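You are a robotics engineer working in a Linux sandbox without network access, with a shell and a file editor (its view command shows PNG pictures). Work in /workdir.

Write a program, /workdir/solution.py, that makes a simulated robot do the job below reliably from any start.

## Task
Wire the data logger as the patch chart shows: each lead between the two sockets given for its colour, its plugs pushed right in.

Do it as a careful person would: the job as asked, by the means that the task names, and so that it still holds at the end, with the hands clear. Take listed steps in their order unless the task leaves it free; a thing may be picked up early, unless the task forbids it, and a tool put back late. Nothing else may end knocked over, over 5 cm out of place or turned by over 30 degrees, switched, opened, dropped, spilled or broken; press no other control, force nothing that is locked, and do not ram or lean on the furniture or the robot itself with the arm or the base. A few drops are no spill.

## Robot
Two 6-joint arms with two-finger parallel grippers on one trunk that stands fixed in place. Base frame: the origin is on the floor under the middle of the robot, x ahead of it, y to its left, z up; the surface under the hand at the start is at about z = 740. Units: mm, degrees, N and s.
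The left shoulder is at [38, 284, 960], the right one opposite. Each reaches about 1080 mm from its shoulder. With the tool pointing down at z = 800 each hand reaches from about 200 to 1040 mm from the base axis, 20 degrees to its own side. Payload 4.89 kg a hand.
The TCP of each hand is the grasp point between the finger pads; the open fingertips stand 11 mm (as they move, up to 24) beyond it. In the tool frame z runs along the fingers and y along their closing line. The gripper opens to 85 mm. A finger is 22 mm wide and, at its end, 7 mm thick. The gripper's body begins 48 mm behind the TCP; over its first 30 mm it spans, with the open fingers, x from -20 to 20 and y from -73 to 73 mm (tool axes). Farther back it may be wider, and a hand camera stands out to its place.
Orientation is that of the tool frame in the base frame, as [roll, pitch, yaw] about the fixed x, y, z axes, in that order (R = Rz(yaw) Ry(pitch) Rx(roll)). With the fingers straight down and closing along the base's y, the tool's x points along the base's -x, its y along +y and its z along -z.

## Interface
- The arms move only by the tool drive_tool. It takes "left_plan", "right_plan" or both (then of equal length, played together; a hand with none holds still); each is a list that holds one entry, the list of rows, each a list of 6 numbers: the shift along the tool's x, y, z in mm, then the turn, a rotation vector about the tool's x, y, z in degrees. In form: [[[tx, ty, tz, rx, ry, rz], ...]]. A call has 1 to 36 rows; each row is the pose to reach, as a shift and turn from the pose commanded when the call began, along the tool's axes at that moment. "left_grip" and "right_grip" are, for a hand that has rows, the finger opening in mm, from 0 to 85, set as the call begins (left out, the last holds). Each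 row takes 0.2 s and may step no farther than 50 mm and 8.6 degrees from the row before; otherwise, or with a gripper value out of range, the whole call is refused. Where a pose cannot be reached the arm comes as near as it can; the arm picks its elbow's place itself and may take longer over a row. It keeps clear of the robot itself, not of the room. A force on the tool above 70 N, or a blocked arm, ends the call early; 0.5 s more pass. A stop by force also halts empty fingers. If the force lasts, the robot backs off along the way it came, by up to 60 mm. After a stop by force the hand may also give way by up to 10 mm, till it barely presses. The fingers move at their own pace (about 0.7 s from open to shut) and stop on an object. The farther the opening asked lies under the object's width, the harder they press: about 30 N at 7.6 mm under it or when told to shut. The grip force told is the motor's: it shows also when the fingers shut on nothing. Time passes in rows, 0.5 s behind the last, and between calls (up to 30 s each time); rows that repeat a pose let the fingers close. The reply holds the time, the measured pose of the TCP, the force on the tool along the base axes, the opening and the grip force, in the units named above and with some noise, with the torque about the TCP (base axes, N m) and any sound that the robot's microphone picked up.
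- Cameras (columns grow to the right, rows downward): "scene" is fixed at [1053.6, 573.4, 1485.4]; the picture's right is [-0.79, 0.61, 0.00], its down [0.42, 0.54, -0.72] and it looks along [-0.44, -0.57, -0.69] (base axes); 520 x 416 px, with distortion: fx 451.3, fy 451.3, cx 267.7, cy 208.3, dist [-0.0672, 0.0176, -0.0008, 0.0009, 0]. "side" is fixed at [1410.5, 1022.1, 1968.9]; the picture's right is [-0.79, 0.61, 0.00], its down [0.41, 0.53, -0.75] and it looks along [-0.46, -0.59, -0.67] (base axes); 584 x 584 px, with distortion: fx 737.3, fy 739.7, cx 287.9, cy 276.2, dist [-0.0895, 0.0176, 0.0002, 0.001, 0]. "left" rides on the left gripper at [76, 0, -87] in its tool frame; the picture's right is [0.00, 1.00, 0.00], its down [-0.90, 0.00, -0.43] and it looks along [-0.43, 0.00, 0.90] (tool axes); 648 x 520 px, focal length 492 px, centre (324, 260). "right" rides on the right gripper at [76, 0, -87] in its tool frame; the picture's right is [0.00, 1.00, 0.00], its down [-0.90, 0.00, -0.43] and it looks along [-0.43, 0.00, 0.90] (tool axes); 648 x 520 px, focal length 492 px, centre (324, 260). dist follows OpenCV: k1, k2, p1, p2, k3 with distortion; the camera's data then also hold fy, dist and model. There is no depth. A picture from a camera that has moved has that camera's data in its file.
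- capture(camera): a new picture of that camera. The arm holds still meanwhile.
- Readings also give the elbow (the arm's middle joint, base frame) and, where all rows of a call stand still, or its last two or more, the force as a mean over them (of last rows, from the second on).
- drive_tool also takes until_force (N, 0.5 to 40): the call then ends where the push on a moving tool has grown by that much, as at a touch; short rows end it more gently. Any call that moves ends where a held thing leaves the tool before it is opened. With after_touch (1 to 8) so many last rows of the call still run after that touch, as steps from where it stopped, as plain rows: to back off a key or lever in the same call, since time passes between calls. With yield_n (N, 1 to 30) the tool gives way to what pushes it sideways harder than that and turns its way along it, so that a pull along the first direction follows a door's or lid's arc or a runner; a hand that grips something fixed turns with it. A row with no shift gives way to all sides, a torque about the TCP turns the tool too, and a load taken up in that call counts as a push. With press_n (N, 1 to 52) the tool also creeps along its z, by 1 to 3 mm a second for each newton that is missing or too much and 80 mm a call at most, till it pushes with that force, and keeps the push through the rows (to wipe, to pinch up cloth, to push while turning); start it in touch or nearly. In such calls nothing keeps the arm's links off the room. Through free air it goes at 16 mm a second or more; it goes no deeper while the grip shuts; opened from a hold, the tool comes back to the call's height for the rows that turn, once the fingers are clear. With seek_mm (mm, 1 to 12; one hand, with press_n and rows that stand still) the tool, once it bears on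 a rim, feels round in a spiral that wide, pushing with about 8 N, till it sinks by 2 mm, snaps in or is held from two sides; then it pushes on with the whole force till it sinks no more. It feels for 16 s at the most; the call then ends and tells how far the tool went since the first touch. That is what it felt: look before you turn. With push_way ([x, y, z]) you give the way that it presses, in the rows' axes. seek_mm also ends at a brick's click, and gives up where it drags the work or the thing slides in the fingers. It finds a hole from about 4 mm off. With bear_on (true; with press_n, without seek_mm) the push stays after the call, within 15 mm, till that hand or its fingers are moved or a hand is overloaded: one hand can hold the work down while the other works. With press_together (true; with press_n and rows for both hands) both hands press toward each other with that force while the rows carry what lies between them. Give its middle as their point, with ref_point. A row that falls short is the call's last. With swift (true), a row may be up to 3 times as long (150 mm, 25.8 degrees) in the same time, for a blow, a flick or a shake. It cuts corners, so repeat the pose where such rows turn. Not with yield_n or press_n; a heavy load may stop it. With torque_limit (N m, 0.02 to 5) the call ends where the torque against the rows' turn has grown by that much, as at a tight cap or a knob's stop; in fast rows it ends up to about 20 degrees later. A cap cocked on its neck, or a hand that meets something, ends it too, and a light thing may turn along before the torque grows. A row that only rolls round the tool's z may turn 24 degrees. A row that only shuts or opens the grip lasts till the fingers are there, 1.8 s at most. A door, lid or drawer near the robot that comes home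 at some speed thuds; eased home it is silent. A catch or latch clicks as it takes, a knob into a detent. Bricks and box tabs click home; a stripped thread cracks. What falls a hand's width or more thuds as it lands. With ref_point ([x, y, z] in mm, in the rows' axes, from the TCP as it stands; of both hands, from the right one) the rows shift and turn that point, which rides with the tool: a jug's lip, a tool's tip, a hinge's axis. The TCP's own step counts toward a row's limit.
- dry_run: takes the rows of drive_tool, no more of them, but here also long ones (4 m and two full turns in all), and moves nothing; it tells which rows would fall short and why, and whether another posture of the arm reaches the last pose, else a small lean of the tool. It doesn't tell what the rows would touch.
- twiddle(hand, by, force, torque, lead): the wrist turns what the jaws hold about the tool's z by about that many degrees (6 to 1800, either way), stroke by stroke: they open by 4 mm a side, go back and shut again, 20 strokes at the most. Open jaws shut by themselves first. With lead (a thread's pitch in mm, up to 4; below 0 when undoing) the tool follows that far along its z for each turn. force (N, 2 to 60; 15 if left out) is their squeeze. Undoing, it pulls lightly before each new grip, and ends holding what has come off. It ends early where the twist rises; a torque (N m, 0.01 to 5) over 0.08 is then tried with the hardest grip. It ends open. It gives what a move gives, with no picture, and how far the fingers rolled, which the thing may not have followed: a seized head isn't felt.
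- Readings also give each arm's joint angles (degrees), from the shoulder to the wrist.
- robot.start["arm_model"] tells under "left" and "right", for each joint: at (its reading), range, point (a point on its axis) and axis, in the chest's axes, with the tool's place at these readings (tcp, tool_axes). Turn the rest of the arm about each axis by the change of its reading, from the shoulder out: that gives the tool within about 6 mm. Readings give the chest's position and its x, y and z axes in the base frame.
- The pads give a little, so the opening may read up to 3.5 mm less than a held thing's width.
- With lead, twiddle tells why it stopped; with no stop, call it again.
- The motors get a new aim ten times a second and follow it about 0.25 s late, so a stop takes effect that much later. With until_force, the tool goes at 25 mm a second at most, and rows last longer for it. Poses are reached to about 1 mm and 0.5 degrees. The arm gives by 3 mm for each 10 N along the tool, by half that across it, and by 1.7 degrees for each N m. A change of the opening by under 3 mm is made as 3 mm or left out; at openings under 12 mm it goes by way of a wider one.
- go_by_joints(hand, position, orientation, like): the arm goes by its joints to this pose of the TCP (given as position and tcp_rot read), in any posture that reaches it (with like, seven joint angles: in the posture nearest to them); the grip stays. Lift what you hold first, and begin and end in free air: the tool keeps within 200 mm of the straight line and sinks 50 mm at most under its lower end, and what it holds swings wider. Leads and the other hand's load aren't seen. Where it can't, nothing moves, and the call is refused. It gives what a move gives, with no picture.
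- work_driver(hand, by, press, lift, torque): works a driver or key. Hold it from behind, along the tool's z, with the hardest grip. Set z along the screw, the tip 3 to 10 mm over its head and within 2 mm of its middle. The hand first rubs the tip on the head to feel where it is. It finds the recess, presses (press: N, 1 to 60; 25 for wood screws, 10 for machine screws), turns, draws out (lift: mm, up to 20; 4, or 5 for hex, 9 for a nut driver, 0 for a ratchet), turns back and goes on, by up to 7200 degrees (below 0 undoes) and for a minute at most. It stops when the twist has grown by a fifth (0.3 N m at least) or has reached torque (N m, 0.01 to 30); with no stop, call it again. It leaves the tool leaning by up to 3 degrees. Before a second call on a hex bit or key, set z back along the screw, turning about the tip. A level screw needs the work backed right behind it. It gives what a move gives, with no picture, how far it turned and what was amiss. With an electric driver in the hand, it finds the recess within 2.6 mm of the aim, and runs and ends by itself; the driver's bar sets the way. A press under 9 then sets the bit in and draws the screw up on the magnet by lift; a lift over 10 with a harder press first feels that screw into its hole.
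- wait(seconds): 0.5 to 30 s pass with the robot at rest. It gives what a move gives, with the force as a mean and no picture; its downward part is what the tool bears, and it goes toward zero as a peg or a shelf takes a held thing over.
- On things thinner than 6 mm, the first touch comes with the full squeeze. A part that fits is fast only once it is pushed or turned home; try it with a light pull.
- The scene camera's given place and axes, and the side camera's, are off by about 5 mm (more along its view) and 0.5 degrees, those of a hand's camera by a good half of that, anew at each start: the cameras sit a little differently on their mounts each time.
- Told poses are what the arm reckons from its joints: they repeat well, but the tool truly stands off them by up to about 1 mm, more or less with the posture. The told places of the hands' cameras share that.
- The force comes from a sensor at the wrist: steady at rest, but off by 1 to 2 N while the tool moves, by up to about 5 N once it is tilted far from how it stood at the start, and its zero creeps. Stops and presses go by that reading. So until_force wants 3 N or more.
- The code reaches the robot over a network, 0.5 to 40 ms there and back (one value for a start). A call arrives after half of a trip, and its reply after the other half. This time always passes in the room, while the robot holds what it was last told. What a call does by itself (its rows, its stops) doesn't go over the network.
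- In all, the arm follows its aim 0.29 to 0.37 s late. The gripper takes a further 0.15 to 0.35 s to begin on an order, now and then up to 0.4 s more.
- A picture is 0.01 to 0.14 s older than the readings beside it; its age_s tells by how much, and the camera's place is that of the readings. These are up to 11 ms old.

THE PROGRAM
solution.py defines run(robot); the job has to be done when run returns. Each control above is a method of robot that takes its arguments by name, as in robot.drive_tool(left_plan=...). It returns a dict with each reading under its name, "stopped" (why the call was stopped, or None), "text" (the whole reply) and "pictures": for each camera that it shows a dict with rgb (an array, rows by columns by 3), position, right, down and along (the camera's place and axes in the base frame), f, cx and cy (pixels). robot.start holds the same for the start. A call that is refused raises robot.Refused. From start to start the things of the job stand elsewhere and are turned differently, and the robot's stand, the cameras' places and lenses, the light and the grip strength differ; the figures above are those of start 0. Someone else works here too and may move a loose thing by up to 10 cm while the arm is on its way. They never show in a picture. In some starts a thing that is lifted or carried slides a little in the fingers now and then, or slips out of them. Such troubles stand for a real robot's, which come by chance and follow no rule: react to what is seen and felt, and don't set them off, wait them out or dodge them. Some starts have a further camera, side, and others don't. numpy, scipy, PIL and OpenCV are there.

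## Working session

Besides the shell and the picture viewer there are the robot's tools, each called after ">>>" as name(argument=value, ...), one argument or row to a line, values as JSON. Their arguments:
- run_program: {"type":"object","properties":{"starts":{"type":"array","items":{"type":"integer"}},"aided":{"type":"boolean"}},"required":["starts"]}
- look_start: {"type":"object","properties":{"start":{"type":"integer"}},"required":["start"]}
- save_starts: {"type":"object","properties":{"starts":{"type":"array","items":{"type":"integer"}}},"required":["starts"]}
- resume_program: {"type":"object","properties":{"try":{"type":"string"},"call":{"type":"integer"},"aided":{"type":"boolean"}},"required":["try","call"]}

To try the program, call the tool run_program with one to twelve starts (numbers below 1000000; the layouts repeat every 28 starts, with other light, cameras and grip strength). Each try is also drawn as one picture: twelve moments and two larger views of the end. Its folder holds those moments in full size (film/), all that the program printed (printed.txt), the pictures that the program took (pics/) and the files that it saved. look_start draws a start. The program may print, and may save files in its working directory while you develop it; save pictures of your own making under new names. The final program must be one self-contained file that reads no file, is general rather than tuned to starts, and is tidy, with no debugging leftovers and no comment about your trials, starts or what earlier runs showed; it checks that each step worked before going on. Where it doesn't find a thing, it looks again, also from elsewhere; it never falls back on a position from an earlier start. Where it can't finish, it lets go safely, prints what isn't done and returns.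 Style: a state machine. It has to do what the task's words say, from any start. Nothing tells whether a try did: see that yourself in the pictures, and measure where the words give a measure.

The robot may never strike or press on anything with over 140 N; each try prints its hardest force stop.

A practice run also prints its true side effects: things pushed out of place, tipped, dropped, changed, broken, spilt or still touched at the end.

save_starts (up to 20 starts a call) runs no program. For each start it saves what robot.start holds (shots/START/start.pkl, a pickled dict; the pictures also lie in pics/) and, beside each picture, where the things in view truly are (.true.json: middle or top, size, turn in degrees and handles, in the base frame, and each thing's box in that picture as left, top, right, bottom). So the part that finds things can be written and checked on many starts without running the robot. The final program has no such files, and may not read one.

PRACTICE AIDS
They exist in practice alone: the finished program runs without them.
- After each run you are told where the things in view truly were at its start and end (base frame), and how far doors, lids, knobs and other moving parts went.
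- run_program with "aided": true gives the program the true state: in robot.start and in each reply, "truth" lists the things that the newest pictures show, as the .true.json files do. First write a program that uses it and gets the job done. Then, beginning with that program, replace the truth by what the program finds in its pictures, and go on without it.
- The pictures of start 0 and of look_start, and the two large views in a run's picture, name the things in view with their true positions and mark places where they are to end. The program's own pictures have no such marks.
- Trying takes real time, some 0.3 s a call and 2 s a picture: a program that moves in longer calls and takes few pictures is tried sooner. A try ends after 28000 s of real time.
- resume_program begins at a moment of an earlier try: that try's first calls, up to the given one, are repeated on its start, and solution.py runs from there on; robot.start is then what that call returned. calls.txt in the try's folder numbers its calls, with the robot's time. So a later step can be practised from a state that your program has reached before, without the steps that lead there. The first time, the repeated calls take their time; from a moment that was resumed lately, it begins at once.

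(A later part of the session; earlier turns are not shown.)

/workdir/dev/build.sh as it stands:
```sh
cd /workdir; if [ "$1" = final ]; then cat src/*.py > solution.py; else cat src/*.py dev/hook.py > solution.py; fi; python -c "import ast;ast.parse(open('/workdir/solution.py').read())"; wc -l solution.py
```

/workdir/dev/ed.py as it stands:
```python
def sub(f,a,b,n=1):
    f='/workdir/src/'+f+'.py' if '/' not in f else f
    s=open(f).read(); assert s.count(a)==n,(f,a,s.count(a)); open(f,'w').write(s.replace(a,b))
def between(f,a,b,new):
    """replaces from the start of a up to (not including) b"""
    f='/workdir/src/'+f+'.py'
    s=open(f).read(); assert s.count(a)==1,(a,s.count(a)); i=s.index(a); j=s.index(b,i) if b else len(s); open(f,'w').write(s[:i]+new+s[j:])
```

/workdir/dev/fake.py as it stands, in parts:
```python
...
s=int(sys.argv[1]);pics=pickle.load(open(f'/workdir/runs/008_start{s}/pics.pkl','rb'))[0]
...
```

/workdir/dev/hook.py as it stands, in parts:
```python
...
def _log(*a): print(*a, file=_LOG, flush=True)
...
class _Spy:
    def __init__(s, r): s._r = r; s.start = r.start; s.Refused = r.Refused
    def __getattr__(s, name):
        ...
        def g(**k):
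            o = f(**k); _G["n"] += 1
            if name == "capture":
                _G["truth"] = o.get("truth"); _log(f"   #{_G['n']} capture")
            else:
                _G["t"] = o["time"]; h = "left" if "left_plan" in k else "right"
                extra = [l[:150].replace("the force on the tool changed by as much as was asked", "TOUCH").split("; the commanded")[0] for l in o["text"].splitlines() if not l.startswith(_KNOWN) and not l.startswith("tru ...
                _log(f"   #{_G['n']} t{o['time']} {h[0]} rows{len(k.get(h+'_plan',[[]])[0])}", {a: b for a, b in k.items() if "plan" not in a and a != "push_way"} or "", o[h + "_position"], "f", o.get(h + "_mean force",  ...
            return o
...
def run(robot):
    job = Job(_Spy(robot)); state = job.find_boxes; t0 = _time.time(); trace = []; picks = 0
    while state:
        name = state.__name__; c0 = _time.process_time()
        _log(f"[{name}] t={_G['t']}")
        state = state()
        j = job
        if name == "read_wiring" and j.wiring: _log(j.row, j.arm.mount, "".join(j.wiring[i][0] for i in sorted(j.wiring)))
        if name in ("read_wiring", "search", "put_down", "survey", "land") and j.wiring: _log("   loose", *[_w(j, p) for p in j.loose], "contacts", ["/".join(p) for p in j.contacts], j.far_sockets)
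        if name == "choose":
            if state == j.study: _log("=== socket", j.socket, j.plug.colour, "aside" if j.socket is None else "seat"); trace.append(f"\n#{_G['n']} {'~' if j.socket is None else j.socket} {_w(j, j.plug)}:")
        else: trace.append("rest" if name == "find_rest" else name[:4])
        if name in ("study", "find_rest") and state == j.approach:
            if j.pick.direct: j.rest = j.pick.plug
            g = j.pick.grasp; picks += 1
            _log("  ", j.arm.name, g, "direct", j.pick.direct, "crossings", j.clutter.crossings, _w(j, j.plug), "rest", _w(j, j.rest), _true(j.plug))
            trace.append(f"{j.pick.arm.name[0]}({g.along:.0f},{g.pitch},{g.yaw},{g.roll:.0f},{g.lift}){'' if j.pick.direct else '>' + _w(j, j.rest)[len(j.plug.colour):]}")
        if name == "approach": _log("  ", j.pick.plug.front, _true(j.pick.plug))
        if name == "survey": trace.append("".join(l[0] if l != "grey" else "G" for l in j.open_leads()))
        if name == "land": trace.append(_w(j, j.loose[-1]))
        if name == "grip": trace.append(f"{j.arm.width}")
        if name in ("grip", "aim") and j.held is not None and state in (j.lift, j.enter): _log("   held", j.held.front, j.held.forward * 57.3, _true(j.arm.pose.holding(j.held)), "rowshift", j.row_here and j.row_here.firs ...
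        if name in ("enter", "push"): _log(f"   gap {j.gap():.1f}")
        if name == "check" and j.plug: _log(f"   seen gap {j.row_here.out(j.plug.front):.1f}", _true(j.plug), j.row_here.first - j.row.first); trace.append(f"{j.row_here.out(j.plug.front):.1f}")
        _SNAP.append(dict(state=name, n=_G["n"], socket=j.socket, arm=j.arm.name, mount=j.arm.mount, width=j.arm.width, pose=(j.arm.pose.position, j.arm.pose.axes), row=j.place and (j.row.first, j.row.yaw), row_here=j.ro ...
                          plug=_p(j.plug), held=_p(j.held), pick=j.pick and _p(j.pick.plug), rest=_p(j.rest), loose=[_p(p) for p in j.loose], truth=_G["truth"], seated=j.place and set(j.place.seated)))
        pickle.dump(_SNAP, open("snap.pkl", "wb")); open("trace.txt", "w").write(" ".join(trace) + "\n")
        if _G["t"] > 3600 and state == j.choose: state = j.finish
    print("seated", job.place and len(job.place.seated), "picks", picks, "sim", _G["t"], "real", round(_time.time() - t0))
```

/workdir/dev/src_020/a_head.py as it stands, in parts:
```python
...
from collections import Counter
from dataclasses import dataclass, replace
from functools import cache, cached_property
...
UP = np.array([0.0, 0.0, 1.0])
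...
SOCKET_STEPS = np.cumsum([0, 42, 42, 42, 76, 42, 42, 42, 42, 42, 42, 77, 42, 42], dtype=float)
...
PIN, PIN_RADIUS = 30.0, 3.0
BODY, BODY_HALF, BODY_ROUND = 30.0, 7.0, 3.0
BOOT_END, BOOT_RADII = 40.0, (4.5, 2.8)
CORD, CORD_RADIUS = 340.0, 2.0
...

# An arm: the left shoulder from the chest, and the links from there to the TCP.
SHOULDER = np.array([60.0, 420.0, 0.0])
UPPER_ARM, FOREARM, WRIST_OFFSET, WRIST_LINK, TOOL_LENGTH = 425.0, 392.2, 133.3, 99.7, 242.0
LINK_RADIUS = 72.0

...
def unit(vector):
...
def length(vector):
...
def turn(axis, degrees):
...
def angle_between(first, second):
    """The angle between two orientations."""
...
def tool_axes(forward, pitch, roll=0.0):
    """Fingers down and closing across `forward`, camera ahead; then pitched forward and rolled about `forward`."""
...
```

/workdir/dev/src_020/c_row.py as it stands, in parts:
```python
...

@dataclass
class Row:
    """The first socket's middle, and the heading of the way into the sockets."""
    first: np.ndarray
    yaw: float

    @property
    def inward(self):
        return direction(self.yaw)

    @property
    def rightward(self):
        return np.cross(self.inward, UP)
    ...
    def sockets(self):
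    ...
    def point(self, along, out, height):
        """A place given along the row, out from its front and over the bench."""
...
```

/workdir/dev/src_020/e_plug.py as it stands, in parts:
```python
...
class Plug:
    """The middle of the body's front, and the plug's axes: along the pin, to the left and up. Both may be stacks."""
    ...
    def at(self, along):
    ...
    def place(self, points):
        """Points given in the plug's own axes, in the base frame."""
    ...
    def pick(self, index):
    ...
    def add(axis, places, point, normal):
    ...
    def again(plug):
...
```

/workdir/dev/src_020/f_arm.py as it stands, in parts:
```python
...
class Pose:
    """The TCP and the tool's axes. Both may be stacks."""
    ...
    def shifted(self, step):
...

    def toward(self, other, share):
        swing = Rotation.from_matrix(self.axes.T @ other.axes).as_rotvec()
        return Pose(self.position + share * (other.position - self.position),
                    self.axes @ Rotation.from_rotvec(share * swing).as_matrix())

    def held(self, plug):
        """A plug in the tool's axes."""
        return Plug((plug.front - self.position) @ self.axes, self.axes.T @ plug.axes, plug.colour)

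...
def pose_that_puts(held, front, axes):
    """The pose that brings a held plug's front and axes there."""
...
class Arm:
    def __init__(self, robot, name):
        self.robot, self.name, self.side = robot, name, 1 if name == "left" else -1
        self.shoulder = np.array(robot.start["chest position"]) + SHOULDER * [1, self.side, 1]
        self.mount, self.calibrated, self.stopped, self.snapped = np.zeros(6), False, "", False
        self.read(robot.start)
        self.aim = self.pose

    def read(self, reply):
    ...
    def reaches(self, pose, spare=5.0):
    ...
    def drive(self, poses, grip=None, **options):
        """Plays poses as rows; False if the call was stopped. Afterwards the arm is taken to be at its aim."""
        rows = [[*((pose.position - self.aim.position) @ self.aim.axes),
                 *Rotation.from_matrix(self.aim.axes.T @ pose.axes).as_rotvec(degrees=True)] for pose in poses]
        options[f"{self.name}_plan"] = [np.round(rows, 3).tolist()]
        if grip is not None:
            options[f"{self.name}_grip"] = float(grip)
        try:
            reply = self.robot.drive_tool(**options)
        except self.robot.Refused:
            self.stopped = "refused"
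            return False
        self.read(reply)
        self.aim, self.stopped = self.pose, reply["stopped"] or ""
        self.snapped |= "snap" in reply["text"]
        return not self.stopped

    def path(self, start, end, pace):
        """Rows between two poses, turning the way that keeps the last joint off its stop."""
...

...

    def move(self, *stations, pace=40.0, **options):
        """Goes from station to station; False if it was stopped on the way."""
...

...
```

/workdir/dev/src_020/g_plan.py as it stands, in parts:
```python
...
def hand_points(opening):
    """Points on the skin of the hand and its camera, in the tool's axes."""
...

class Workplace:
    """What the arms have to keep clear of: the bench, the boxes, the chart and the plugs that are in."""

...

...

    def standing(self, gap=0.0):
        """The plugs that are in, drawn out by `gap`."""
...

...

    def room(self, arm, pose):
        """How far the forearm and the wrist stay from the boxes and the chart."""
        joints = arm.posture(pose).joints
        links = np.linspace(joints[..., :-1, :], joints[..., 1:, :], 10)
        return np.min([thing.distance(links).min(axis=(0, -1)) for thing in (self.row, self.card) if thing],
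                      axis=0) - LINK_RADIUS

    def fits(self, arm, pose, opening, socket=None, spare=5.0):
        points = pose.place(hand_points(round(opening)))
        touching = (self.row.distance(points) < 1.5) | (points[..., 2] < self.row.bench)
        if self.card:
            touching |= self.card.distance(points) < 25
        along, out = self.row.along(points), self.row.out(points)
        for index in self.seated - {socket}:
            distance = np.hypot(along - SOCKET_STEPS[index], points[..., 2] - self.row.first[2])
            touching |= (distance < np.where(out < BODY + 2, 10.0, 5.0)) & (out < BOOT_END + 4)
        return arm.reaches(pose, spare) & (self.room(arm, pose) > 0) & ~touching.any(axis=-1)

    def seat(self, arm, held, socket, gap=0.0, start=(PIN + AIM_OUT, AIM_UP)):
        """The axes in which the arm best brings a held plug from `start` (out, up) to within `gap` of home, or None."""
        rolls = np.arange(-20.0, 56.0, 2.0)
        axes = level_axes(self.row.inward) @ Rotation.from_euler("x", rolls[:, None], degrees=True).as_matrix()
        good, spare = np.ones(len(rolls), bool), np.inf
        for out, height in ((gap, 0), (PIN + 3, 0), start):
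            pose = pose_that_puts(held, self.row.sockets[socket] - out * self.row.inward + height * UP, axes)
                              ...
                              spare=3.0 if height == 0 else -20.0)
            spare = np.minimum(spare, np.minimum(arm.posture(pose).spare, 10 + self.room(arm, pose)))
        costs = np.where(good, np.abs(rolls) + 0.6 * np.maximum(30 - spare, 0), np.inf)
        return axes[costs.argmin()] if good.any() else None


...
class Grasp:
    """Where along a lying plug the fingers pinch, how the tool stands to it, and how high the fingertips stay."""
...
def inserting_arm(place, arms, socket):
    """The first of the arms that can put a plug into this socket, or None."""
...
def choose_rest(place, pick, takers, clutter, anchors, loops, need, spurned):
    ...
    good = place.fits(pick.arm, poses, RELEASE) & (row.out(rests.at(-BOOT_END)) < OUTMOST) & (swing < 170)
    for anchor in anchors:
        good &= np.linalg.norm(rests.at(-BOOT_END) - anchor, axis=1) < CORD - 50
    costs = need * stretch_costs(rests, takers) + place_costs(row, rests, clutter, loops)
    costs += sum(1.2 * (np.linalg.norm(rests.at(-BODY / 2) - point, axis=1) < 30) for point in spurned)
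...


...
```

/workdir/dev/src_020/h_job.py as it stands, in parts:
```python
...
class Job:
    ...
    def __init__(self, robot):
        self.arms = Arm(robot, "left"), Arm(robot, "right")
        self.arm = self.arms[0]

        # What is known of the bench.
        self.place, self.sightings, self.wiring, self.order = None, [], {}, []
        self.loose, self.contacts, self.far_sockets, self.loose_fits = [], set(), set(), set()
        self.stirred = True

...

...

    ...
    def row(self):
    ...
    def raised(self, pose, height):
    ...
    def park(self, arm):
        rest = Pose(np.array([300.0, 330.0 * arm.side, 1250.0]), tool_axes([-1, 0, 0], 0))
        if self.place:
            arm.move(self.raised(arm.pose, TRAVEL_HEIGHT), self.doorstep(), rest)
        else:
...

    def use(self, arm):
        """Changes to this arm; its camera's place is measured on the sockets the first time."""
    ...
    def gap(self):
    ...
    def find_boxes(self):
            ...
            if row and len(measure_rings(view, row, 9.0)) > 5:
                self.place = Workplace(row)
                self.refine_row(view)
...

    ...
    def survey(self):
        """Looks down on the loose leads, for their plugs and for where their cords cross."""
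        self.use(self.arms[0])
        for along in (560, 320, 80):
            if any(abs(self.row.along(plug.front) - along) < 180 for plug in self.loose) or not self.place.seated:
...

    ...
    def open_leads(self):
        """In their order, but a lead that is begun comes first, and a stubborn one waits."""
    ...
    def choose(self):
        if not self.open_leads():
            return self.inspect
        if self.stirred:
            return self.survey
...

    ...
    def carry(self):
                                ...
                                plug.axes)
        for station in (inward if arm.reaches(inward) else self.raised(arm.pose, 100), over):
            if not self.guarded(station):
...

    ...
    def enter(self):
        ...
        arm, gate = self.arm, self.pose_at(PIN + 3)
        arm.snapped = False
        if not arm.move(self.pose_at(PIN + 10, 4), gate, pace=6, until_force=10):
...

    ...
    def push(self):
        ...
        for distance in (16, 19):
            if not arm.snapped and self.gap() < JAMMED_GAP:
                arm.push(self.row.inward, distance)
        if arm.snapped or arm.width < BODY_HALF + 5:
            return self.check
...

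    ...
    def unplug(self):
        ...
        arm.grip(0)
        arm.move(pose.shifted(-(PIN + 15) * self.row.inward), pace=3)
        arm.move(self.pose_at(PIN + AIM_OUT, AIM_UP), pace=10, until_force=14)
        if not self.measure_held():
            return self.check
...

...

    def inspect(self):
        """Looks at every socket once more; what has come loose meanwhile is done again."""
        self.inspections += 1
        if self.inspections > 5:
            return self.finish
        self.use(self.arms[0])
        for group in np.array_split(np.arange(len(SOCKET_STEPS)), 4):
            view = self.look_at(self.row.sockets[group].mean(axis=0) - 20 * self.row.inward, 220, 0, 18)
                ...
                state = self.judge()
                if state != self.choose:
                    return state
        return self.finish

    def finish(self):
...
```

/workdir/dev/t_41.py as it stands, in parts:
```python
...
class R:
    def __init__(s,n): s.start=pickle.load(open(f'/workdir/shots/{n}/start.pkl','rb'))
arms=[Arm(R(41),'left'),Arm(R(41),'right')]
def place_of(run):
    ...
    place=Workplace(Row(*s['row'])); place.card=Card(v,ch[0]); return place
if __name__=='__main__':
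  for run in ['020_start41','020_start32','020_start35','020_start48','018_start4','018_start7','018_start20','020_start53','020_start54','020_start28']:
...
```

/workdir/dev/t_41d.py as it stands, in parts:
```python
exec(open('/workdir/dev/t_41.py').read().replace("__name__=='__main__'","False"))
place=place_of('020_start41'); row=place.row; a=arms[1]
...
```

View /workdir/view/a.png

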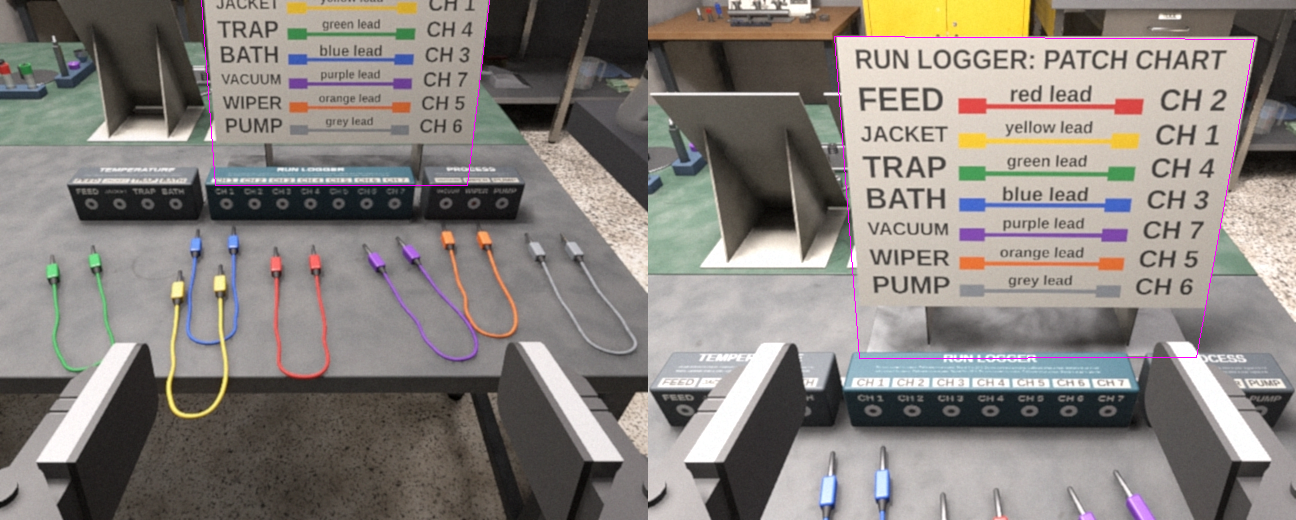

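```bash
cd /workdir && python - <<'E'
import sys; sys.path.insert(0,'dev')
from ed import *
sub('a_head','''from dataclasses import dataclass, replace''','''from dataclasses import dataclass, field, replace''')
sub('a_head','''# An arm: the left shoulder from the chest, and the links from there to the TCP.''','''# An arm: the left shoulder from the chest, the links from there to the TCP, and the girth of forearm and wrist.''')
sub('a_head','LINK_RADIUS = 72.0','LINK_RADII = np.array([46.0, 68.0, 68.0])')
between('g_plan','class Workplace:','    def standing(','''@dataclass
class Workplace:
    """What the arms have to keep clear of: the bench, the boxes, the chart and the plugs that are in."""
    row: Row = None
    card: Card = None
    seated: set = field(default_factory=set)

    def taken(self, socket):
        """The place as it will be once a plug is in this socket."""
        return replace(self, seated=self.seated | {socket})

''')
between('g_plan','    def room(self, arm, pose):','    def seat(','''    def room(self, arm, pose):
        """How far the forearm and the wrist stay from the boxes and the chart."""
        joints = arm.posture(pose).joints
        links = np.linspace(joints[..., :-1, :], joints[..., 1:, :], 16)
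        return np.min([(thing.distance(links) - LINK_RADII).min(axis=(0, -1))
                       for thing in (self.row, self.card) if thing] or [np.inf], axis=0)

    def fits(self, arm, pose, opening, socket=None, spare=5.0):
        points = pose.place(hand_points(round(opening)))
        touching = (self.row.distance(points) < 1.5) | (points[..., 2] < self.row.bench)
        if self.card:
            touching |= self.card.distance(points) < 25
        along, out = self.row.along(points), self.row.out(points)
        for index in self.seated - {socket}:
            distance = np.hypot(along - SOCKET_STEPS[index], points[..., 2] - self.row.first[2])
            touching |= (distance < np.where(out < BODY + 2, 10.0, 5.0)) & (out < BOOT_END + 4)
        roomy = self.room(arm, pose) > (15.0 if socket is None else 0.0)
        return arm.reaches(pose, spare) & roomy & ~touching.any(axis=-1)

''')
sub('g_plan','''        good, spare = np.ones(len(rolls), bool), np.inf
''','''        good, spare, room = np.ones(len(rolls), bool), np.inf, np.inf
''')
sub('g_plan','''            spare = np.minimum(spare, np.minimum(arm.posture(pose).spare, 10 + self.room(arm, pose)))
        costs = np.where(good, np.abs(rolls) + 0.6 * np.maximum(30 - spare, 0), np.inf)
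        return axes[costs.argmin()] if good.any() else None
''','''            spare, room = np.minimum(spare, arm.posture(pose).spare), np.minimum(room, self.room(arm, pose))
        costs = np.abs(rolls) + 0.6 * np.maximum(30 - spare, 0) + 1.5 * np.maximum(20 - room, 0)
        return axes[np.where(good, costs, np.inf).argmin()] if good.any() else None
''')
sub('f_arm','''    def __init__(self, robot, name):
        self.robot, self.name, self.side = robot, name, 1 if name == "left" else -1
''','''    def __init__(self, robot, name, place):
        self.robot, self.name, self.place, self.side = robot, name, place, 1 if name == "left" else -1
''')
between('f_arm','    def path(self, start, end, pace):','    def move(','''    def line(self, start, end, pace):
        """Poses between two poses, turning the way that keeps the last joint off its stop."""
        swing = self.posture(start).twist - self.posture(end).twist
        if abs(swing) > 120:
            middle = Pose((start.position + end.position) / 2, turn(UP, swing / 2) @ start.axes)
            return self.line(start, middle, pace) + self.line(middle, end, pace)
        count = int(max(length(end.position - start.position) / pace, angle_between(start.axes, end.axes) / 7)) + 1
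        return [start.toward(end, index / count) for index in range(1, count + 1)]

    def drawn_in(self, pose):
        """The pose, or the nearest one within reach."""
        posture = self.posture(pose)
        return pose.shifted(max(2.0 - posture.spare, 0.0) * unit(self.shoulder - posture.joints[1]))

    def cleared(self, pose, room):
        """The pose, or one farther out that leaves the links this much room."""
        for _ in range(10):
            pose = self.drawn_in(pose)
            lack = room - self.place.room(self, pose)
            if lack < 2:
                break
            pose = pose.shifted(-lack * self.place.row.inward)
        return pose

    def path(self, start, end, pace):
        """Rows between two poses, bent where they would be out of reach or too near the boxes or the chart."""
        room = min(self.place.room(self, start), self.place.room(self, end), 25.0) if self.place.row else -np.inf
        poses = [self.cleared(pose, room) for pose in self.line(start, end, pace)]
        return [row for before, pose in zip((start, *poses), poses) for row in self.line(before, pose, 45.0)]

''')
sub('h_job','''        self.arms = Arm(robot, "left"), Arm(robot, "right")
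''','''        self.place = Workplace()
        self.arms = Arm(robot, "left", self.place), Arm(robot, "right", self.place)
''')
sub('h_job','''        self.place, self.sightings, self.wiring, self.order = None, [], {}, []
''','''        self.sightings, self.wiring, self.order = [], {}, []
''')
sub('h_job','''        if self.place:
            arm.move(''','''        if self.row:
            arm.move(''')
sub('h_job','self.place = Workplace(row)','self.place.row = row')
sub('h_job','''        for station in (inward if arm.reaches(inward) else self.raised(arm.pose, 100), over):''','''        for station in (inward if self.place.fits(arm, inward, 2 * BODY_HALF) else self.raised(arm.pose, 100), over):''')
sub('/workdir/dev/hook.py','row=j.place and (j.row.first, j.row.yaw)','row=j.row and (j.row.first, j.row.yaw), card=j.place.card and (j.place.card.origin, j.place.card.axes)')
sub('/workdir/dev/hook.py','''    print("seated",''','''    print("leant", open("log.txt").read().count("leant"), "refused", _G.get("refused", 0), "seated",''')
sub('/workdir/dev/hook.py','''            o = f(**k); _G["n"] += 1''','''            try: o = f(**k)
            except s.Refused as e: _G["refused"] = _G.get("refused", 0) + 1; _log("REFUSED", e); raise
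            _G["n"] += 1''')
sub('/workdir/dev/t_41.py',"arms=[Arm(R(41),'left'),Arm(R(41),'right')]","arms=[Arm(R(41),'left',Workplace()),Arm(R(41),'right',Workplace())]")
E
grep -n "class Row" -A32 src/c_row.py | head -60; cat dev/fake.py | head -50
```

```text
6:class Row:
7-    """The first socket's middle, and the heading of the way into the sockets."""
8-    first: np.ndarray
9-    yaw: float
10-
11-    @property
12-    def inward(self):
13-        return direction(self.yaw)
14-
15-    @property
16-    def rightward(self):
17-        return np.cross(self.inward, UP)
18-
19-    @property
20-    def sockets(self):
21-        return self.first + np.outer(SOCKET_STEPS, self.rightward)
22-
23-    @property
24-    def bench(self):
25-        return self.first[2] - SOCKET_HEIGHT
26-
27-    def point(self, along, out, height):
28-        """A place given along the row, out from its front and over the bench."""
29-        return self.first + along * self.rightward - out * self.inward + (height - SOCKET_HEIGHT) * UP
30-
31-    def along(self, points):
32-        return (points - self.first) @ self.rightward
33-
34-    def out(self, points):
35-        return (self.first - points) @ self.inward
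36-
37-    def distance(self, points):
38-        """How far points lie from the block that the boxes make together."""
# replays a run's first pictures through the program to catch plain coding errors
import sys,pickle,os,numpy as np
os.chdir('/tmp');exec(open('/workdir/solution.py').read())
s=int(sys.argv[1]);pics=pickle.load(open(f'/workdir/runs/008_start{s}/pics.pkl','rb'))[0]
class Rb:
    Refused=Exception
    def __init__(z):
        z.start=pickle.load(open(f'/workdir/shots/{s}/start.pkl','rb'));z.o={k:v for k,v in z.start.items() if k!='pictures'};z.k=0
    def drive_tool(z,**k):
        h='left' if 'left_plan' in k else 'right';rows=np.array(k[h+'_plan'][0]);assert 1<=len(rows)<=36
        d=np.diff(np.vstack([np.zeros(6),rows]),axis=0);assert np.linalg.norm(d[:,:3],axis=1).max()<=50
        Rs=Rotation.from_rotvec(np.vstack([np.zeros(3),rows[:,3:]]),degrees=True);assert np.degrees((Rs[:-1].inv()*Rs[1:]).magnitude()).max()<=8.6
        R=Rotation.from_euler('xyz',z.o[h+'_tcp_rot'],degrees=True)
        z.o[h+'_position']=list(np.array(z.o[h+'_position'])+R.apply(rows[-1,:3]));z.o[h+'_tcp_rot']=list((R*Rs[-1]).as_euler('xyz',degrees=True))
        if h+'_grip' in k: z.o[h+'_gripper_width']=k[h+'_grip'] or 14.
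        z.o['time']+=0.2*len(rows)+.5
        return dict(z.o,stopped=None,text='')
    def capture(z,camera):
        z.k+=1
        if z.k>int(sys.argv[2]): raise SystemExit(open('/tmp/trace.txt').read())
        return dict(pictures={camera:pics[z.k-1] if z.k<=6 else pics[2]})
run(Rb())
```

```bash
cd /workdir && python - <<'E'
import sys; sys.path.insert(0,'dev')
from ed import *
between('f_arm','    def toward(self, other, share):','    def held(self, plug):','''    def steps_to(self, other, pace):
        """Poses on the straight way to another one, each a row's step from the last."""
        swing = Rotation.from_matrix(self.axes.T @ other.axes).as_rotvec()
        count = int(max(length(other.position - self.position) / pace, np.degrees(length(swing)) / 7)) + 1
        return [Pose(self.position + share * (other.position - self.position),
                     self.axes @ Rotation.from_rotvec(share * swing).as_matrix())
                for share in np.arange(1, count + 1) / count]

''')
sub('f_arm','''        count = int(max(length(end.position - start.position) / pace, angle_between(start.axes, end.axes) / 7)) + 1
        return [start.toward(end, index / count) for index in range(1, count + 1)]
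''','''        return start.steps_to(end, pace)
''')
sub('f_arm','for row in self.line(before, pose, 45.0)]','for row in before.steps_to(pose, 45.0)]')
E
grep -n "toward" src/*.py
cat > dev/t_41e.py <<'E'
exec(open('/workdir/dev/t_41.py').read().replace("__name__=='__main__'","False"))
runs=sorted(glob.glob('/workdir/runs/020_start*')+glob.glob('/workdir/runs/019_start*')+glob.glob('/workdir/runs/018_start*'))
seen=set()
for r in runs:
    run=os.path.basename(r); lay=int(run.split('start')[1])%28
    if lay in seen and lay not in (4,7,20): continue
    seen.add(lay); place=place_of(run); row=place.row
    out=[]
    for a in arms:
        a.place=place
        rest=Pose(np.array([300.0,330.0*a.side,1250.0]),tool_axes([-1,0,0],0)); door=Pose(row.point(515,150,280),tool_axes(row.inward,10))
        L=a.line(rest,door,40); P=a.path(rest,door,40)
        out.append(f"{a.name[0]} room {min(place.room(a,p) for p in L):.0f}>{min(place.room(a,p) for p in P):.0f} n{len(L)}>{len(P)}")
    res=[]
    for k in (0,1,2,7,13):
        a=inserting_arm(place,arms,k)
        if a is None: res.append(f'{k}:NONE'); continue
        o=[]
        for p in (30,22,15):
            held=Grasp(-21,p).held(Plug(np.zeros(3),np.eye(3))); ax=place.seat(a,held,k)
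            if ax is not None:
                pose=pose_that_puts(held,row.sockets[k],ax); o.append(f"{p}/{np.degrees(np.arctan2(ax[2,1],ax[2,2])):.0f}/{place.room(a,pose):.0f}")
        res.append(f"{k}{a.name[0]}:"+(' '.join(o) if a.name=='right' else o[0]))
    print(run[4:],row.first[:2].round(),*out,'|',*res)
E
python dev/t_41e.py
```

```text
start0 [978. -87.] l room 400>400 n14>14 r room 232>232 n13>13 | 0l:30/32/129 1l:30/16/160 2l:30/4/178 7l:30/0/179 13l:30/0/179
start1 [978. -88.] l room 359>359 n14>14 r room 193>193 n13>13 | 0l:30/32/129 1l:30/16/160 2l:30/4/178 7l:30/0/179 13l:30/0/179
start11 [977. -88.] l room 370>370 n14>14 r room 194>194 n13>13 | 0l:30/30/133 1l:30/16/160 2l:30/4/178 7l:30/0/179 13l:30/0/179
start14 [978. -38.] l room 391>391 n13>13 r room 204>204 n14>14 | 0l:30/22/146 1l:30/10/168 2l:30/0/179 7l:30/0/179 13l:30/0/179
start15 [978. -88.] l room 343>343 n14>14 r room 197>197 n13>13 | 0l:30/32/129 1l:30/16/160 2l:30/4/178 7l:30/0/179 13l:30/0/179
start16 [979. -37.] l room 361>361 n13>13 r room 181>181 n14>14 | 0l:30/22/146 1l:30/10/168 2l:30/0/179 7l:30/0/179 13l:30/0/179
start18 [978. -88.] l room 391>391 n14>14 r room 205>205 n13>13 | 0l:30/32/129 1l:30/16/160 2l:30/4/178 7l:30/0/179 13l:30/0/179
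start19 [980.  14.] l room 353>353 n13>13 r room 170>170 n15>15 | 0l:30/16/155 1l:30/6/173 2l:30/0/179 7l:30/0/179 13l:30/0/179
start20 [1028. -187.] l room 400>400 n17>17 r room 247>247 n13>13 | 0r:22/42/23 15/42/27 1r:30/40/26 22/36/49 15/30/52 2l:30/34/131 7l:30/0/179 13l:30/0/179
start4 [1028. -188.] l room 379>379 n17>17 r room 220>220 n13>13 | 0r:22/42/23 15/38/20 1r:30/40/26 22/36/47 15/30/29 2l:30/34/131 7l:30/0/179 13l:30/0/179
start6 [977. -39.] l room 353>353 n13>13 r room 174>174 n14>14 | 0l:30/22/146 1l:30/10/168 2l:30/0/179 7l:30/0/179 13l:30/0/179
start7 [1028. -187.] l room 407>407 n17>17 r room 259>259 n13>13 | 0r:22/42/23 15/42/27 1r:30/40/26 22/36/49 15/30/42 2l:30/34/131 7l:30/0/179 13l:30/0/179
start30 [979. -87.] l room 369>369 n14>14 r room 199>199 n13>13 | 0l:30/32/129 1l:30/16/160 2l:30/4/178 7l:30/0/179 13l:30/0/179
start31 [978. -88.] l room 353>353 n14>14 r room 200>200 n13>13 | 0l:30/32/129 1l:30/16/160 2l:30/4/178 7l:30/0/179 13l:30/0/179
start33 [978. -88.] l room 368>368 n14>14 r room 195>195 n13>13 | 0l:30/32/129 1l:30/16/160 2l:30/4/178 7l:30/0/179 13l:30/0/179
start36 [978.  12.] l room 385>385 n13>13 r room 202>202 n15>15 | 0l:30/16/155 1l:30/4/176 2l:30/0/179 7l:30/0/179 13l:30/0/179
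start37 [978. -88.] l room 386>386 n14>14 r room 208>208 n13>13 | 0l:30/30/133 1l:30/16/160 2l:30/4/178 7l:30/0/179 13l:30/0/179
start38 [977. -38.] l room 370>370 n13>13 r room 186>186 n14>14 | 0l:30/22/146 1l:30/10/168 2l:30/0/179 7l:30/0/179 13l:30/0/179
start40 [978. -39.] l room 409>409 n13>13 r room 220>220 n14>14 | 0l:30/22/146 1l:30/10/168 2l:30/0/179 7l:30/0/179 13l:30/0/179
start45 [978. -88.] l room 364>364 n14>14 r room 196>196 n13>13 | 0l:30/32/129 1l:30/16/160 2l:30/4/178 7l:30/0/179 13l:30/0/179
start49 [978. -88.] l room 344>344 n14>14 r room 191>191 n13>13 | 0l:30/32/129 1l:30/16/160 2l:30/4/178 7l:30/0/179 13l:30/0/179
start51 [977. -88.] l room 345>345 n14>14 r room 200>200 n13>13 | 0l:30/30/133 1l:30/16/160 2l:30/4/178 7l:30/0/179 13l:30/0/179
start52 [977. -39.] l room 373>373 n13>13 r room 191>191 n14>14 | 0l:30/22/146 1l:30/10/168 2l:30/0/179 7l:30/0/179 13l:30/0/179
start32 [1030. -186.] l room 381>381 n17>17 r room 221>221 n13>13 | 0r:22/42/23 15/38/21 1r:30/40/26 22/36/48 15/30/30 2l:30/34/131 7l:30/0/179 13l:30/0/179
start35 [1028. -187.] l room 410>410 n17>17 r room 262>262 n13>13 | 0r:22/42/23 15/42/27 1r:30/40/26 22/36/49 15/30/43 2l:30/34/131 7l:30/0/179 13l:30/0/179
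start41 [1028. -188.] l room 358>358 n17>17 r room 203>203 n13>13 | 0r:22/44/11 15/46/5 1r:30/40/26 22/36/25 15/30/14 2l:30/34/131 7l:30/0/179 13l:30/0/179
start48 [1029. -189.] l room 406>406 n17>17 r room 252>252 n13>13 | 0r:22/42/23 15/42/26 1r:30/40/26 22/36/48 15/30/59 2l:30/34/131 7l:30/0/179 13l:30/0/179
start53 [1029.  -88.] l room 394>394 n15>15 r room 210>210 n13>13 | 0l:30/46/104 1l:30/36/121 2l:30/18/156 7l:30/0/179 13l:30/0/179
start54 [1028.  -38.] l room 386>386 n13>13 r room 188>188 n14>14 | 0l:30/36/118 1l:30/26/138 2l:30/12/165 7l:30/0/179 13l:30/0/179
start55 [979. -87.] l room 394>394 n14>14 r room 235>235 n13>13 | 0l:30/32/129 1l:30/16/160 2l:30/4/178 7l:30/0/179 13l:30/0/179
start78 [980. -86.] l room 364>364 n14>14 r room 202>202 n13>13 | 0l:30/32/129 1l:30/16/160 2l:30/4/178 7l:30/0/179 13l:30/0/179
```

```bash
cd /workdir && sh dev/build.sh && timeout 400 python dev/fake.py 2 30 2>&1 | tail -3; for r in runs/020_start*; do echo "== $r"; grep -v -E "^#[0-9]+ ([0-9]+|~) [a-z]+\([-0-9,]+\): stud (rest )?[lr]\([-0-9.,]+\)(>\([-0-9,]+\))? appr grip 1[34]\.[0-9] lift (shif put_|(draw land [a-z]+\([-0-9,]+\) )?carr aim ente push chec -?0\.[0-6]( surv [a-zG]*)?( insp fini)?) *$" $r/trace.txt | grep -v "stud rest *$" | grep -v "^find" | cut -c1-200; done | grep -v "0 red(3[78]\|0 red(297"
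```

```text
2116 solution.py
find read surv ybgrpoG sear sear sear

== runs/020_start28
#237 2 green(16,151,79): stud rest l(-25,15,-15,14,5.0)>(18,231,65) appr grip 0.0 let_ 
#248 2 green(16,151,79): stud rest l(-50,20,-20,0,0.2)>(97,235,35) appr grip 2.6 lift shif put_ 
#447 13 grey(660,165,-16): stud l(-21,30,0,0,1.3) appr grip 13.9 lift carr aim ente push chec -0.7 insp fini
== runs/020_start29
#42 3 blue(197,110,26): stud l(-21,30,0,0,1.3) appr grip 13.9 lift draw land blue(198,100,0) carr aim ente push chec -0.3 surv byrgpoG sear 
#178 5 red(325,74,-38): stud l(-21,30,30,0,1.3) appr grip 13.9 lift draw land red(324,100,0) carr aim ente push with take put_ surv rgpoG 
#225 5 red(328,93,-47): stud rest l(16,8,0,0,1.3)>(338,135,-15) appr grip 6.3 lift shif put_ 
== runs/020_start32
#142 ~ green(4,88,-5): stud 
#189 0 red(350,88,9): stud r(-21,22,0,0,1.3) appr grip 13.9 lift carr aim ente push chec -1.8 surv ygopG 
#283 1 yellow(301,141,-67): stud r(-21,22,-15,0,1.3) appr grip 13.9 lift carr aim ente push chec -1.7 surv gopG 
#355 2 green(251,132,1): stud l(-21,30,0,0,5.0) appr grip 20.8 
#362 2 green(257,129,-8): stud l(-25,22,15,0,1.3) appr grip 13.9 lift carr aim ente push chec -0.9 surv opG 
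== runs/020_start34
#456 9 grey(652,100,17): stud l(-21,15,0,0,1.3) appr grip 14.1 lift carr aim ente push chec -0.8 
== runs/020_start35
#171 1 yellow(152,90,34): stud r(-21,22,-30,0,1.3) appr grip 14.0 lift carr aim ente push chec 3.4 rese push chec 0.0 surv brgpoG 
#227 6 blue(271,166,-72): stud rest l(-12,22,-15,14,1.3)>(268,187,-35) appr grip 15.2 lift shif put_ 
#409 0 red(359,157,-85): stud r(-21,15,0,0,1.3) appr grip 14.0 lift carr aim ente push chec -1.0 surv gpoG 
== runs/020_start39
== runs/020_start41
#414 1 yellow(118,285,113): stud r(-25,30,15,0,1.3) appr grip 14.0 lift carr aim ente push chec -0.4 surv goGr sear 
== runs/020_start48
#99 1 yellow(149,65,9): stud r(-21,15,-15,0,1.3) appr grip 14.1 lift carr aim ente push chec 1.6 rese push chec 0.1 
#146 4 yellow(200,171,4): stud sear 
#210 6 blue(258,101,6): stud rest l(23,20,0,0,1.3)>(262,183,15) appr grip 6.5 lift shif put_ 
== runs/020_start53
#19 ~ yellow(164,154,13): stud rest l(16,8,0,0,1.3)>(163,214,0) appr grip 6.5 lift shif put_ 
#77 ~ red(300,69,13): stud 
#231 4 yellow(166,212,-2): stud l(-21,30,0,0,1.3) appr grip 14.1 lift draw land yellow(114,145,0) carr aim ente push chec -0.1 surv ypoG sear 
#269 1 yellow(62,112,101): stud rest l(-110,8,0,0,0.2)>(83,171,35) appr grip 2.3 lift shif put_ sear 
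#299 1 yellow(103,317,163): stud rest l(-50,20,180,0,0.2)>(135,198,0) appr grip 2.3 lift shif put_ 
#319 1 yellow(93,240,113): stud rest l(-70,8,-20,0,0.2)>(104,139,35) appr grip 2.7 lift shif put_ 
#364 ~ orange(529,118,5): stud rest l(16,8,0,0,1.3)>(547,183,15) appr grip 6.5 lift shif put_ 
== runs/020_start54
#193 1 yellow(97,164,41): stud l(-21,30,0,0,1.3) appr grip 13.9 lift draw land yellow(146,130,0) carr aim ente push chec 1.2 rese push chec 0.0 surv yrgpoG 
== runs/020_start55
#362 12 orange(538,97,28): stud rest l(-50,8,0,0,0.2)>(584,102,0) appr grip 6.8 lift shif put_ 
#450 13 grey(725,39,-26): stud 
== runs/020_start78
#146 1 yellow(187,136,-18): stud rest l(16,8,0,0,1.3)>(106,119,15) appr grip 6.5 lift shif put_ 
#165 1 yellow(118,117,19): stud l(-21,22,0,0,1.3) appr grip 14.0 lift draw take put_ surv yrgpoG 
#330 7 green(175,104,-21): stud rest l(-120,8,0,0,0.2)>(160,214,0) appr grip 1.9 lift shif put_ 
#580 13 grey(668,164,-30): stud l(-21,30,0,0,1.3) appr grip 14.0 lift carr aim ente push chec -0.2 insp surv g sear 
```

```bash
cd /workdir && tail -5 runs/020_start78/trace.txt | cut -c1-220; sed -n '/#600 /,$p' runs/020_start78/log.txt | grep -v "rows" | cut -c1-200 | head -50; sed -n '10,18p' runs/020_start53/trace.txt | cut -c1-200
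```

```text
#491 12 orange(550,158,-9): stud l(-25,30,0,0,1.3) appr grip 14.0 lift draw land orange(373,115,0) carr aim ente push chec -0.0 surv oG 
#529 8 orange(356,143,59): stud l(-21,30,-15,0,1.3) appr grip 14.0 lift carr aim ente push chec 0.1 surv G 
#556 9 grey(620,137,-28): stud l(-21,30,0,0,1.3) appr grip 14.0 lift carr aim ente push chec 0.0 
#580 13 grey(668,164,-30): stud l(-21,30,0,0,1.3) appr grip 14.0 lift carr aim ente push chec -0.2 insp surv g sear 
#613 2 green(85,97,66): stud l(-21,30,-15,0,1.3) appr grip 14.0 lift carr aim ente push chec -0.4 insp fini
   gap -0.3
[check] t=1407.6
   #603 capture
   seen gap -0.2  [0. 0. 0.]
[choose] t=1412.6
[inspect] t=1412.6
   #605 capture
   #607 capture
   #609 capture
   #611 capture
[choose] t=1423.3
[survey] t=1423.3
   loose contacts ['green/yellow', 'yellow/blue', 'purple/grey', 'green/blue', 'green/red'] set()
[choose] t=1423.3
[search] t=1423.3
   #613 capture
   loose green(85,97,66) contacts ['green/yellow', 'yellow/blue', 'purple/grey', 'green/blue', 'green/red'] set()
[choose] t=1426.0
=== socket 2 green seat
[study] t=1426.0
   #615 capture
   left Grasp(along=-21, pitch=30, yaw=-15, roll=0, lift=1.3) direct True crossings [] green(87,98,65) rest green(87,98,65) 
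[approach] t=1429.1
   #617 capture
   [891.6  12.5 745.3] 
[grip] t=1434.0
   #621 capture
[lift] t=1439.6
[carry] t=1442.8
[aim] t=1449.5
   #627 capture
[enter] t=1449.5
   gap 14.9
[push] t=1456.4
      SHORT by 13.7 mm 1.0 deg
   gap -0.0
[check] t=1460.2
   #636 capture
   seen gap -0.4  [0. 0. 0.]
[choose] t=1465.6
[inspect] t=1465.6
   #638 capture
   #640 capture
   #642 capture
   #644 capture
[finish] t=1475.4
#179 2 green(68,167,-11): stud l(-21,40,15,0,1.3) appr grip 14.1 lift carr aim ente push chec -0.2 
#201 7 green(-9,121,1): stud l(-21,40,15,0,1.3) appr grip 14.1 lift carr aim ente push chec -0.5 surv ypoG 
#231 4 yellow(166,212,-2): stud l(-21,30,0,0,1.3) appr grip 14.1 lift draw land yellow(114,145,0) carr aim ente push chec -0.1 surv ypoG sear 
#269 1 yellow(62,112,101): stud rest l(-110,8,0,0,0.2)>(83,171,35) appr grip 2.3 lift shif put_ sear 
#299 1 yellow(103,317,163): stud rest l(-50,20,180,0,0.2)>(135,198,0) appr grip 2.3 lift shif put_ 
#319 1 yellow(93,240,113): stud rest l(-70,8,-20,0,0.2)>(104,139,35) appr grip 2.7 lift shif put_ 
#337 1 yellow(86,157,60): stud l(-21,30,0,0,1.3) appr grip 14.1 lift carr aim ente push chec -0.0 surv poG 
#364 ~ orange(529,118,5): stud rest l(16,8,0,0,1.3)>(547,183,15) appr grip 6.5 lift shif put_ 
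#383 11 purple(446,89,1): stud l(-21,30,0,0,1.3) appr grip 14.1 lift carr aim ente push chec -0.1 
```

```bash
cd /workdir && grep -n "pop\|thud" runs/018*/log.txt runs/019*/log.txt runs/020*/log.txt | cut -c1-210; grep -n "green" runs/020_start78/trace.txt | cut -c1-200
```

```text
runs/018_start11/log.txt:452:   #273 t701.8 l rows17  [733.4, -15.2, 794.6] f [0.6, -1.1, 1.5] w 14.1 31.6 heard: pop
runs/018_start20/log.txt:302:   #170 t330.4 l rows17 {'until_force': 14.0} [739.9, 74.0, 1256.7] f [0.9, 0.1, 0.2] w 14.0 39.3 heard: thud
runs/018_start20/log.txt:712:   #414 t864.9 l rows16  [784.2, -116.2, 793.6] f [-0.1, -0.2, -0.2] w 14.0 38.7 heard: pop
runs/018_start20/log.txt:933:   #546 t1186.9 l rows16  [784.2, -115.2, 793.2] f [0.6, -0.5, 0.0] w 14.0 39.1 heard: pop
runs/020_start41/log.txt:496:   #298 t723.4 l rows17  [783.7, -116.5, 792.7] f [1.3, 0.0, 0.7] w 14.0 38.5 heard: pop
runs/020_start41/log.txt:578:   #347 t860.2 l rows16  [783.6, -116.0, 793.9] f [1.3, 0.4, 1.1] w 14.0 38.9 heard: pop
runs/020_start78/log.txt:579:   #341 t807.7 l rows14 {'until_force': 14.0} [819.3, 238.7, 801.1] f [-0.1, -0.6, 0.2] w 1.9 32.4 heard: pop
6:#108 ~ green(46,66,12): stud rest l(-21,30,0,0,1.3)>(53,183,15) appr grip 14.0 lift shif put_ 
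7:#127 ~ green(67,171,-21): stud rest l(-21,30,15,0,1.3)>(48,183,15) appr grip 14.0 lift shif put_ 
14:#291 2 green(0,125,-10): stud l(-21,40,30,0,1.3) appr grip 14.0 lift draw land green(172,100,0) carr aim ente push chec -0.2 surv grpoG 
15:#330 7 green(175,104,-21): stud rest l(-120,8,0,0,0.2)>(160,214,0) appr grip 1.9 lift shif put_ 
16:#348 7 green(155,211,5): stud l(-21,30,0,0,1.3) appr grip 14.0 lift carr aim ente push chec -0.1 surv rpoG 
26:#613 2 green(85,97,66): stud l(-21,30,-15,0,1.3) appr grip 14.0 lift carr aim ente push chec -0.4 insp fini
```

```bash
cd /workdir && python - <<'E'
import sys; sys.path.insert(0,'dev')
from ed import *
sub('g_plan','''    for anchor in anchors:
        good &= np.linalg.norm(rests.at(-BOOT_END) - anchor, axis=1) < CORD - 50
''','''    pinch = min(pick.grasp.along, -BOOT_END)
    for anchor in anchors:
        good &= np.linalg.norm(rests.at(pinch) - anchor, axis=1) < CORD + BOOT_END + pinch - 50
''')
sub('f_arm','''        self.mount, self.calibrated, self.stopped, self.snapped = np.zeros(6), False, "", False
''','''        self.mount, self.calibrated, self.stopped, self.heard = np.zeros(6), False, "", set()
''')
sub('f_arm','''        self.snapped |= "snap" in reply["text"]
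''','''        self.heard |= {sound for sound in ("snap", "pop") if sound in reply["text"]}
''')
sub('h_job','arm.snapped = False','arm.heard.discard("snap")',2)
sub('h_job','if not arm.snapped and self.gap()','if "snap" not in arm.heard and self.gap()')
sub('h_job','if arm.snapped or arm.width','if "snap" in arm.heard or arm.width')
sub('h_job','''        if not self.open_leads():
            return self.inspect
''','''        if not self.open_leads() or "pop" in self.arm.heard:
            return self.inspect
''')
sub('h_job','''        arm.move(pose.shifted(-(PIN + 15) * self.row.inward), pace=3)
''','''        arm.move(pose.shifted(-(PIN + 15) * self.row.inward), pace=3)
        arm.heard.discard("pop")
''')
between('h_job','    def inspect(self):','        self.use(self.arms[0])\n        for group','''    def inspect(self):
        """Looks at every socket, at the end and when a plug was heard to pop out; what has come loose is done again."""
        self.arm.heard.discard("pop")
        self.inspections += not self.open_leads()
        if self.inspections > 5:
            return self.finish
''')
sub('h_job','''                if state != self.choose:
                    return state
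        return self.finish
''','''                if state != self.choose:
                    return state
        return self.choose if self.open_leads() else self.finish
''')
E
grep -n "snapped" src/*.py dev/hook.py; sed -n '/def inspect/,/def finish/p' src/h_job.py; sh dev/build.sh; timeout 400 python dev/fake.py 2 30 2>&1 | tail -3; awk 'length>120{print FILENAME": "FNR": "length}' src/*.py
```

```text
    def inspect(self):
        """Looks at every socket, at the end and when a plug was heard to pop out; what has come loose is done again."""
        self.arm.heard.discard("pop")
        self.inspections += not self.open_leads()
        if self.inspections > 5:
            return self.finish
        self.use(self.arms[0])
        for group in np.array_split(np.arange(len(SOCKET_STEPS)), 4):
            view = self.look_at(self.row.sockets[group].mean(axis=0) - 20 * self.row.inward, 220, 0, 18)
            for socket in sorted(self.place.seated.intersection(group)):
                self.socket, self.plug = socket, self.plug_in(view, socket)
                if self.plug is None or self.row_here.out(self.plug.front) > HOME_GAP:
                    self.plug = self.second_look(socket)
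                if self.plug is None:
                    self.place.seated.discard(socket)
                    return self.choose
                state = self.judge()
                if state != self.choose:
                    return state
        return self.choose if self.open_leads() else self.finish

    def finish(self):
2119 solution.py
find read surv ybgrpoG sear sear sear
```

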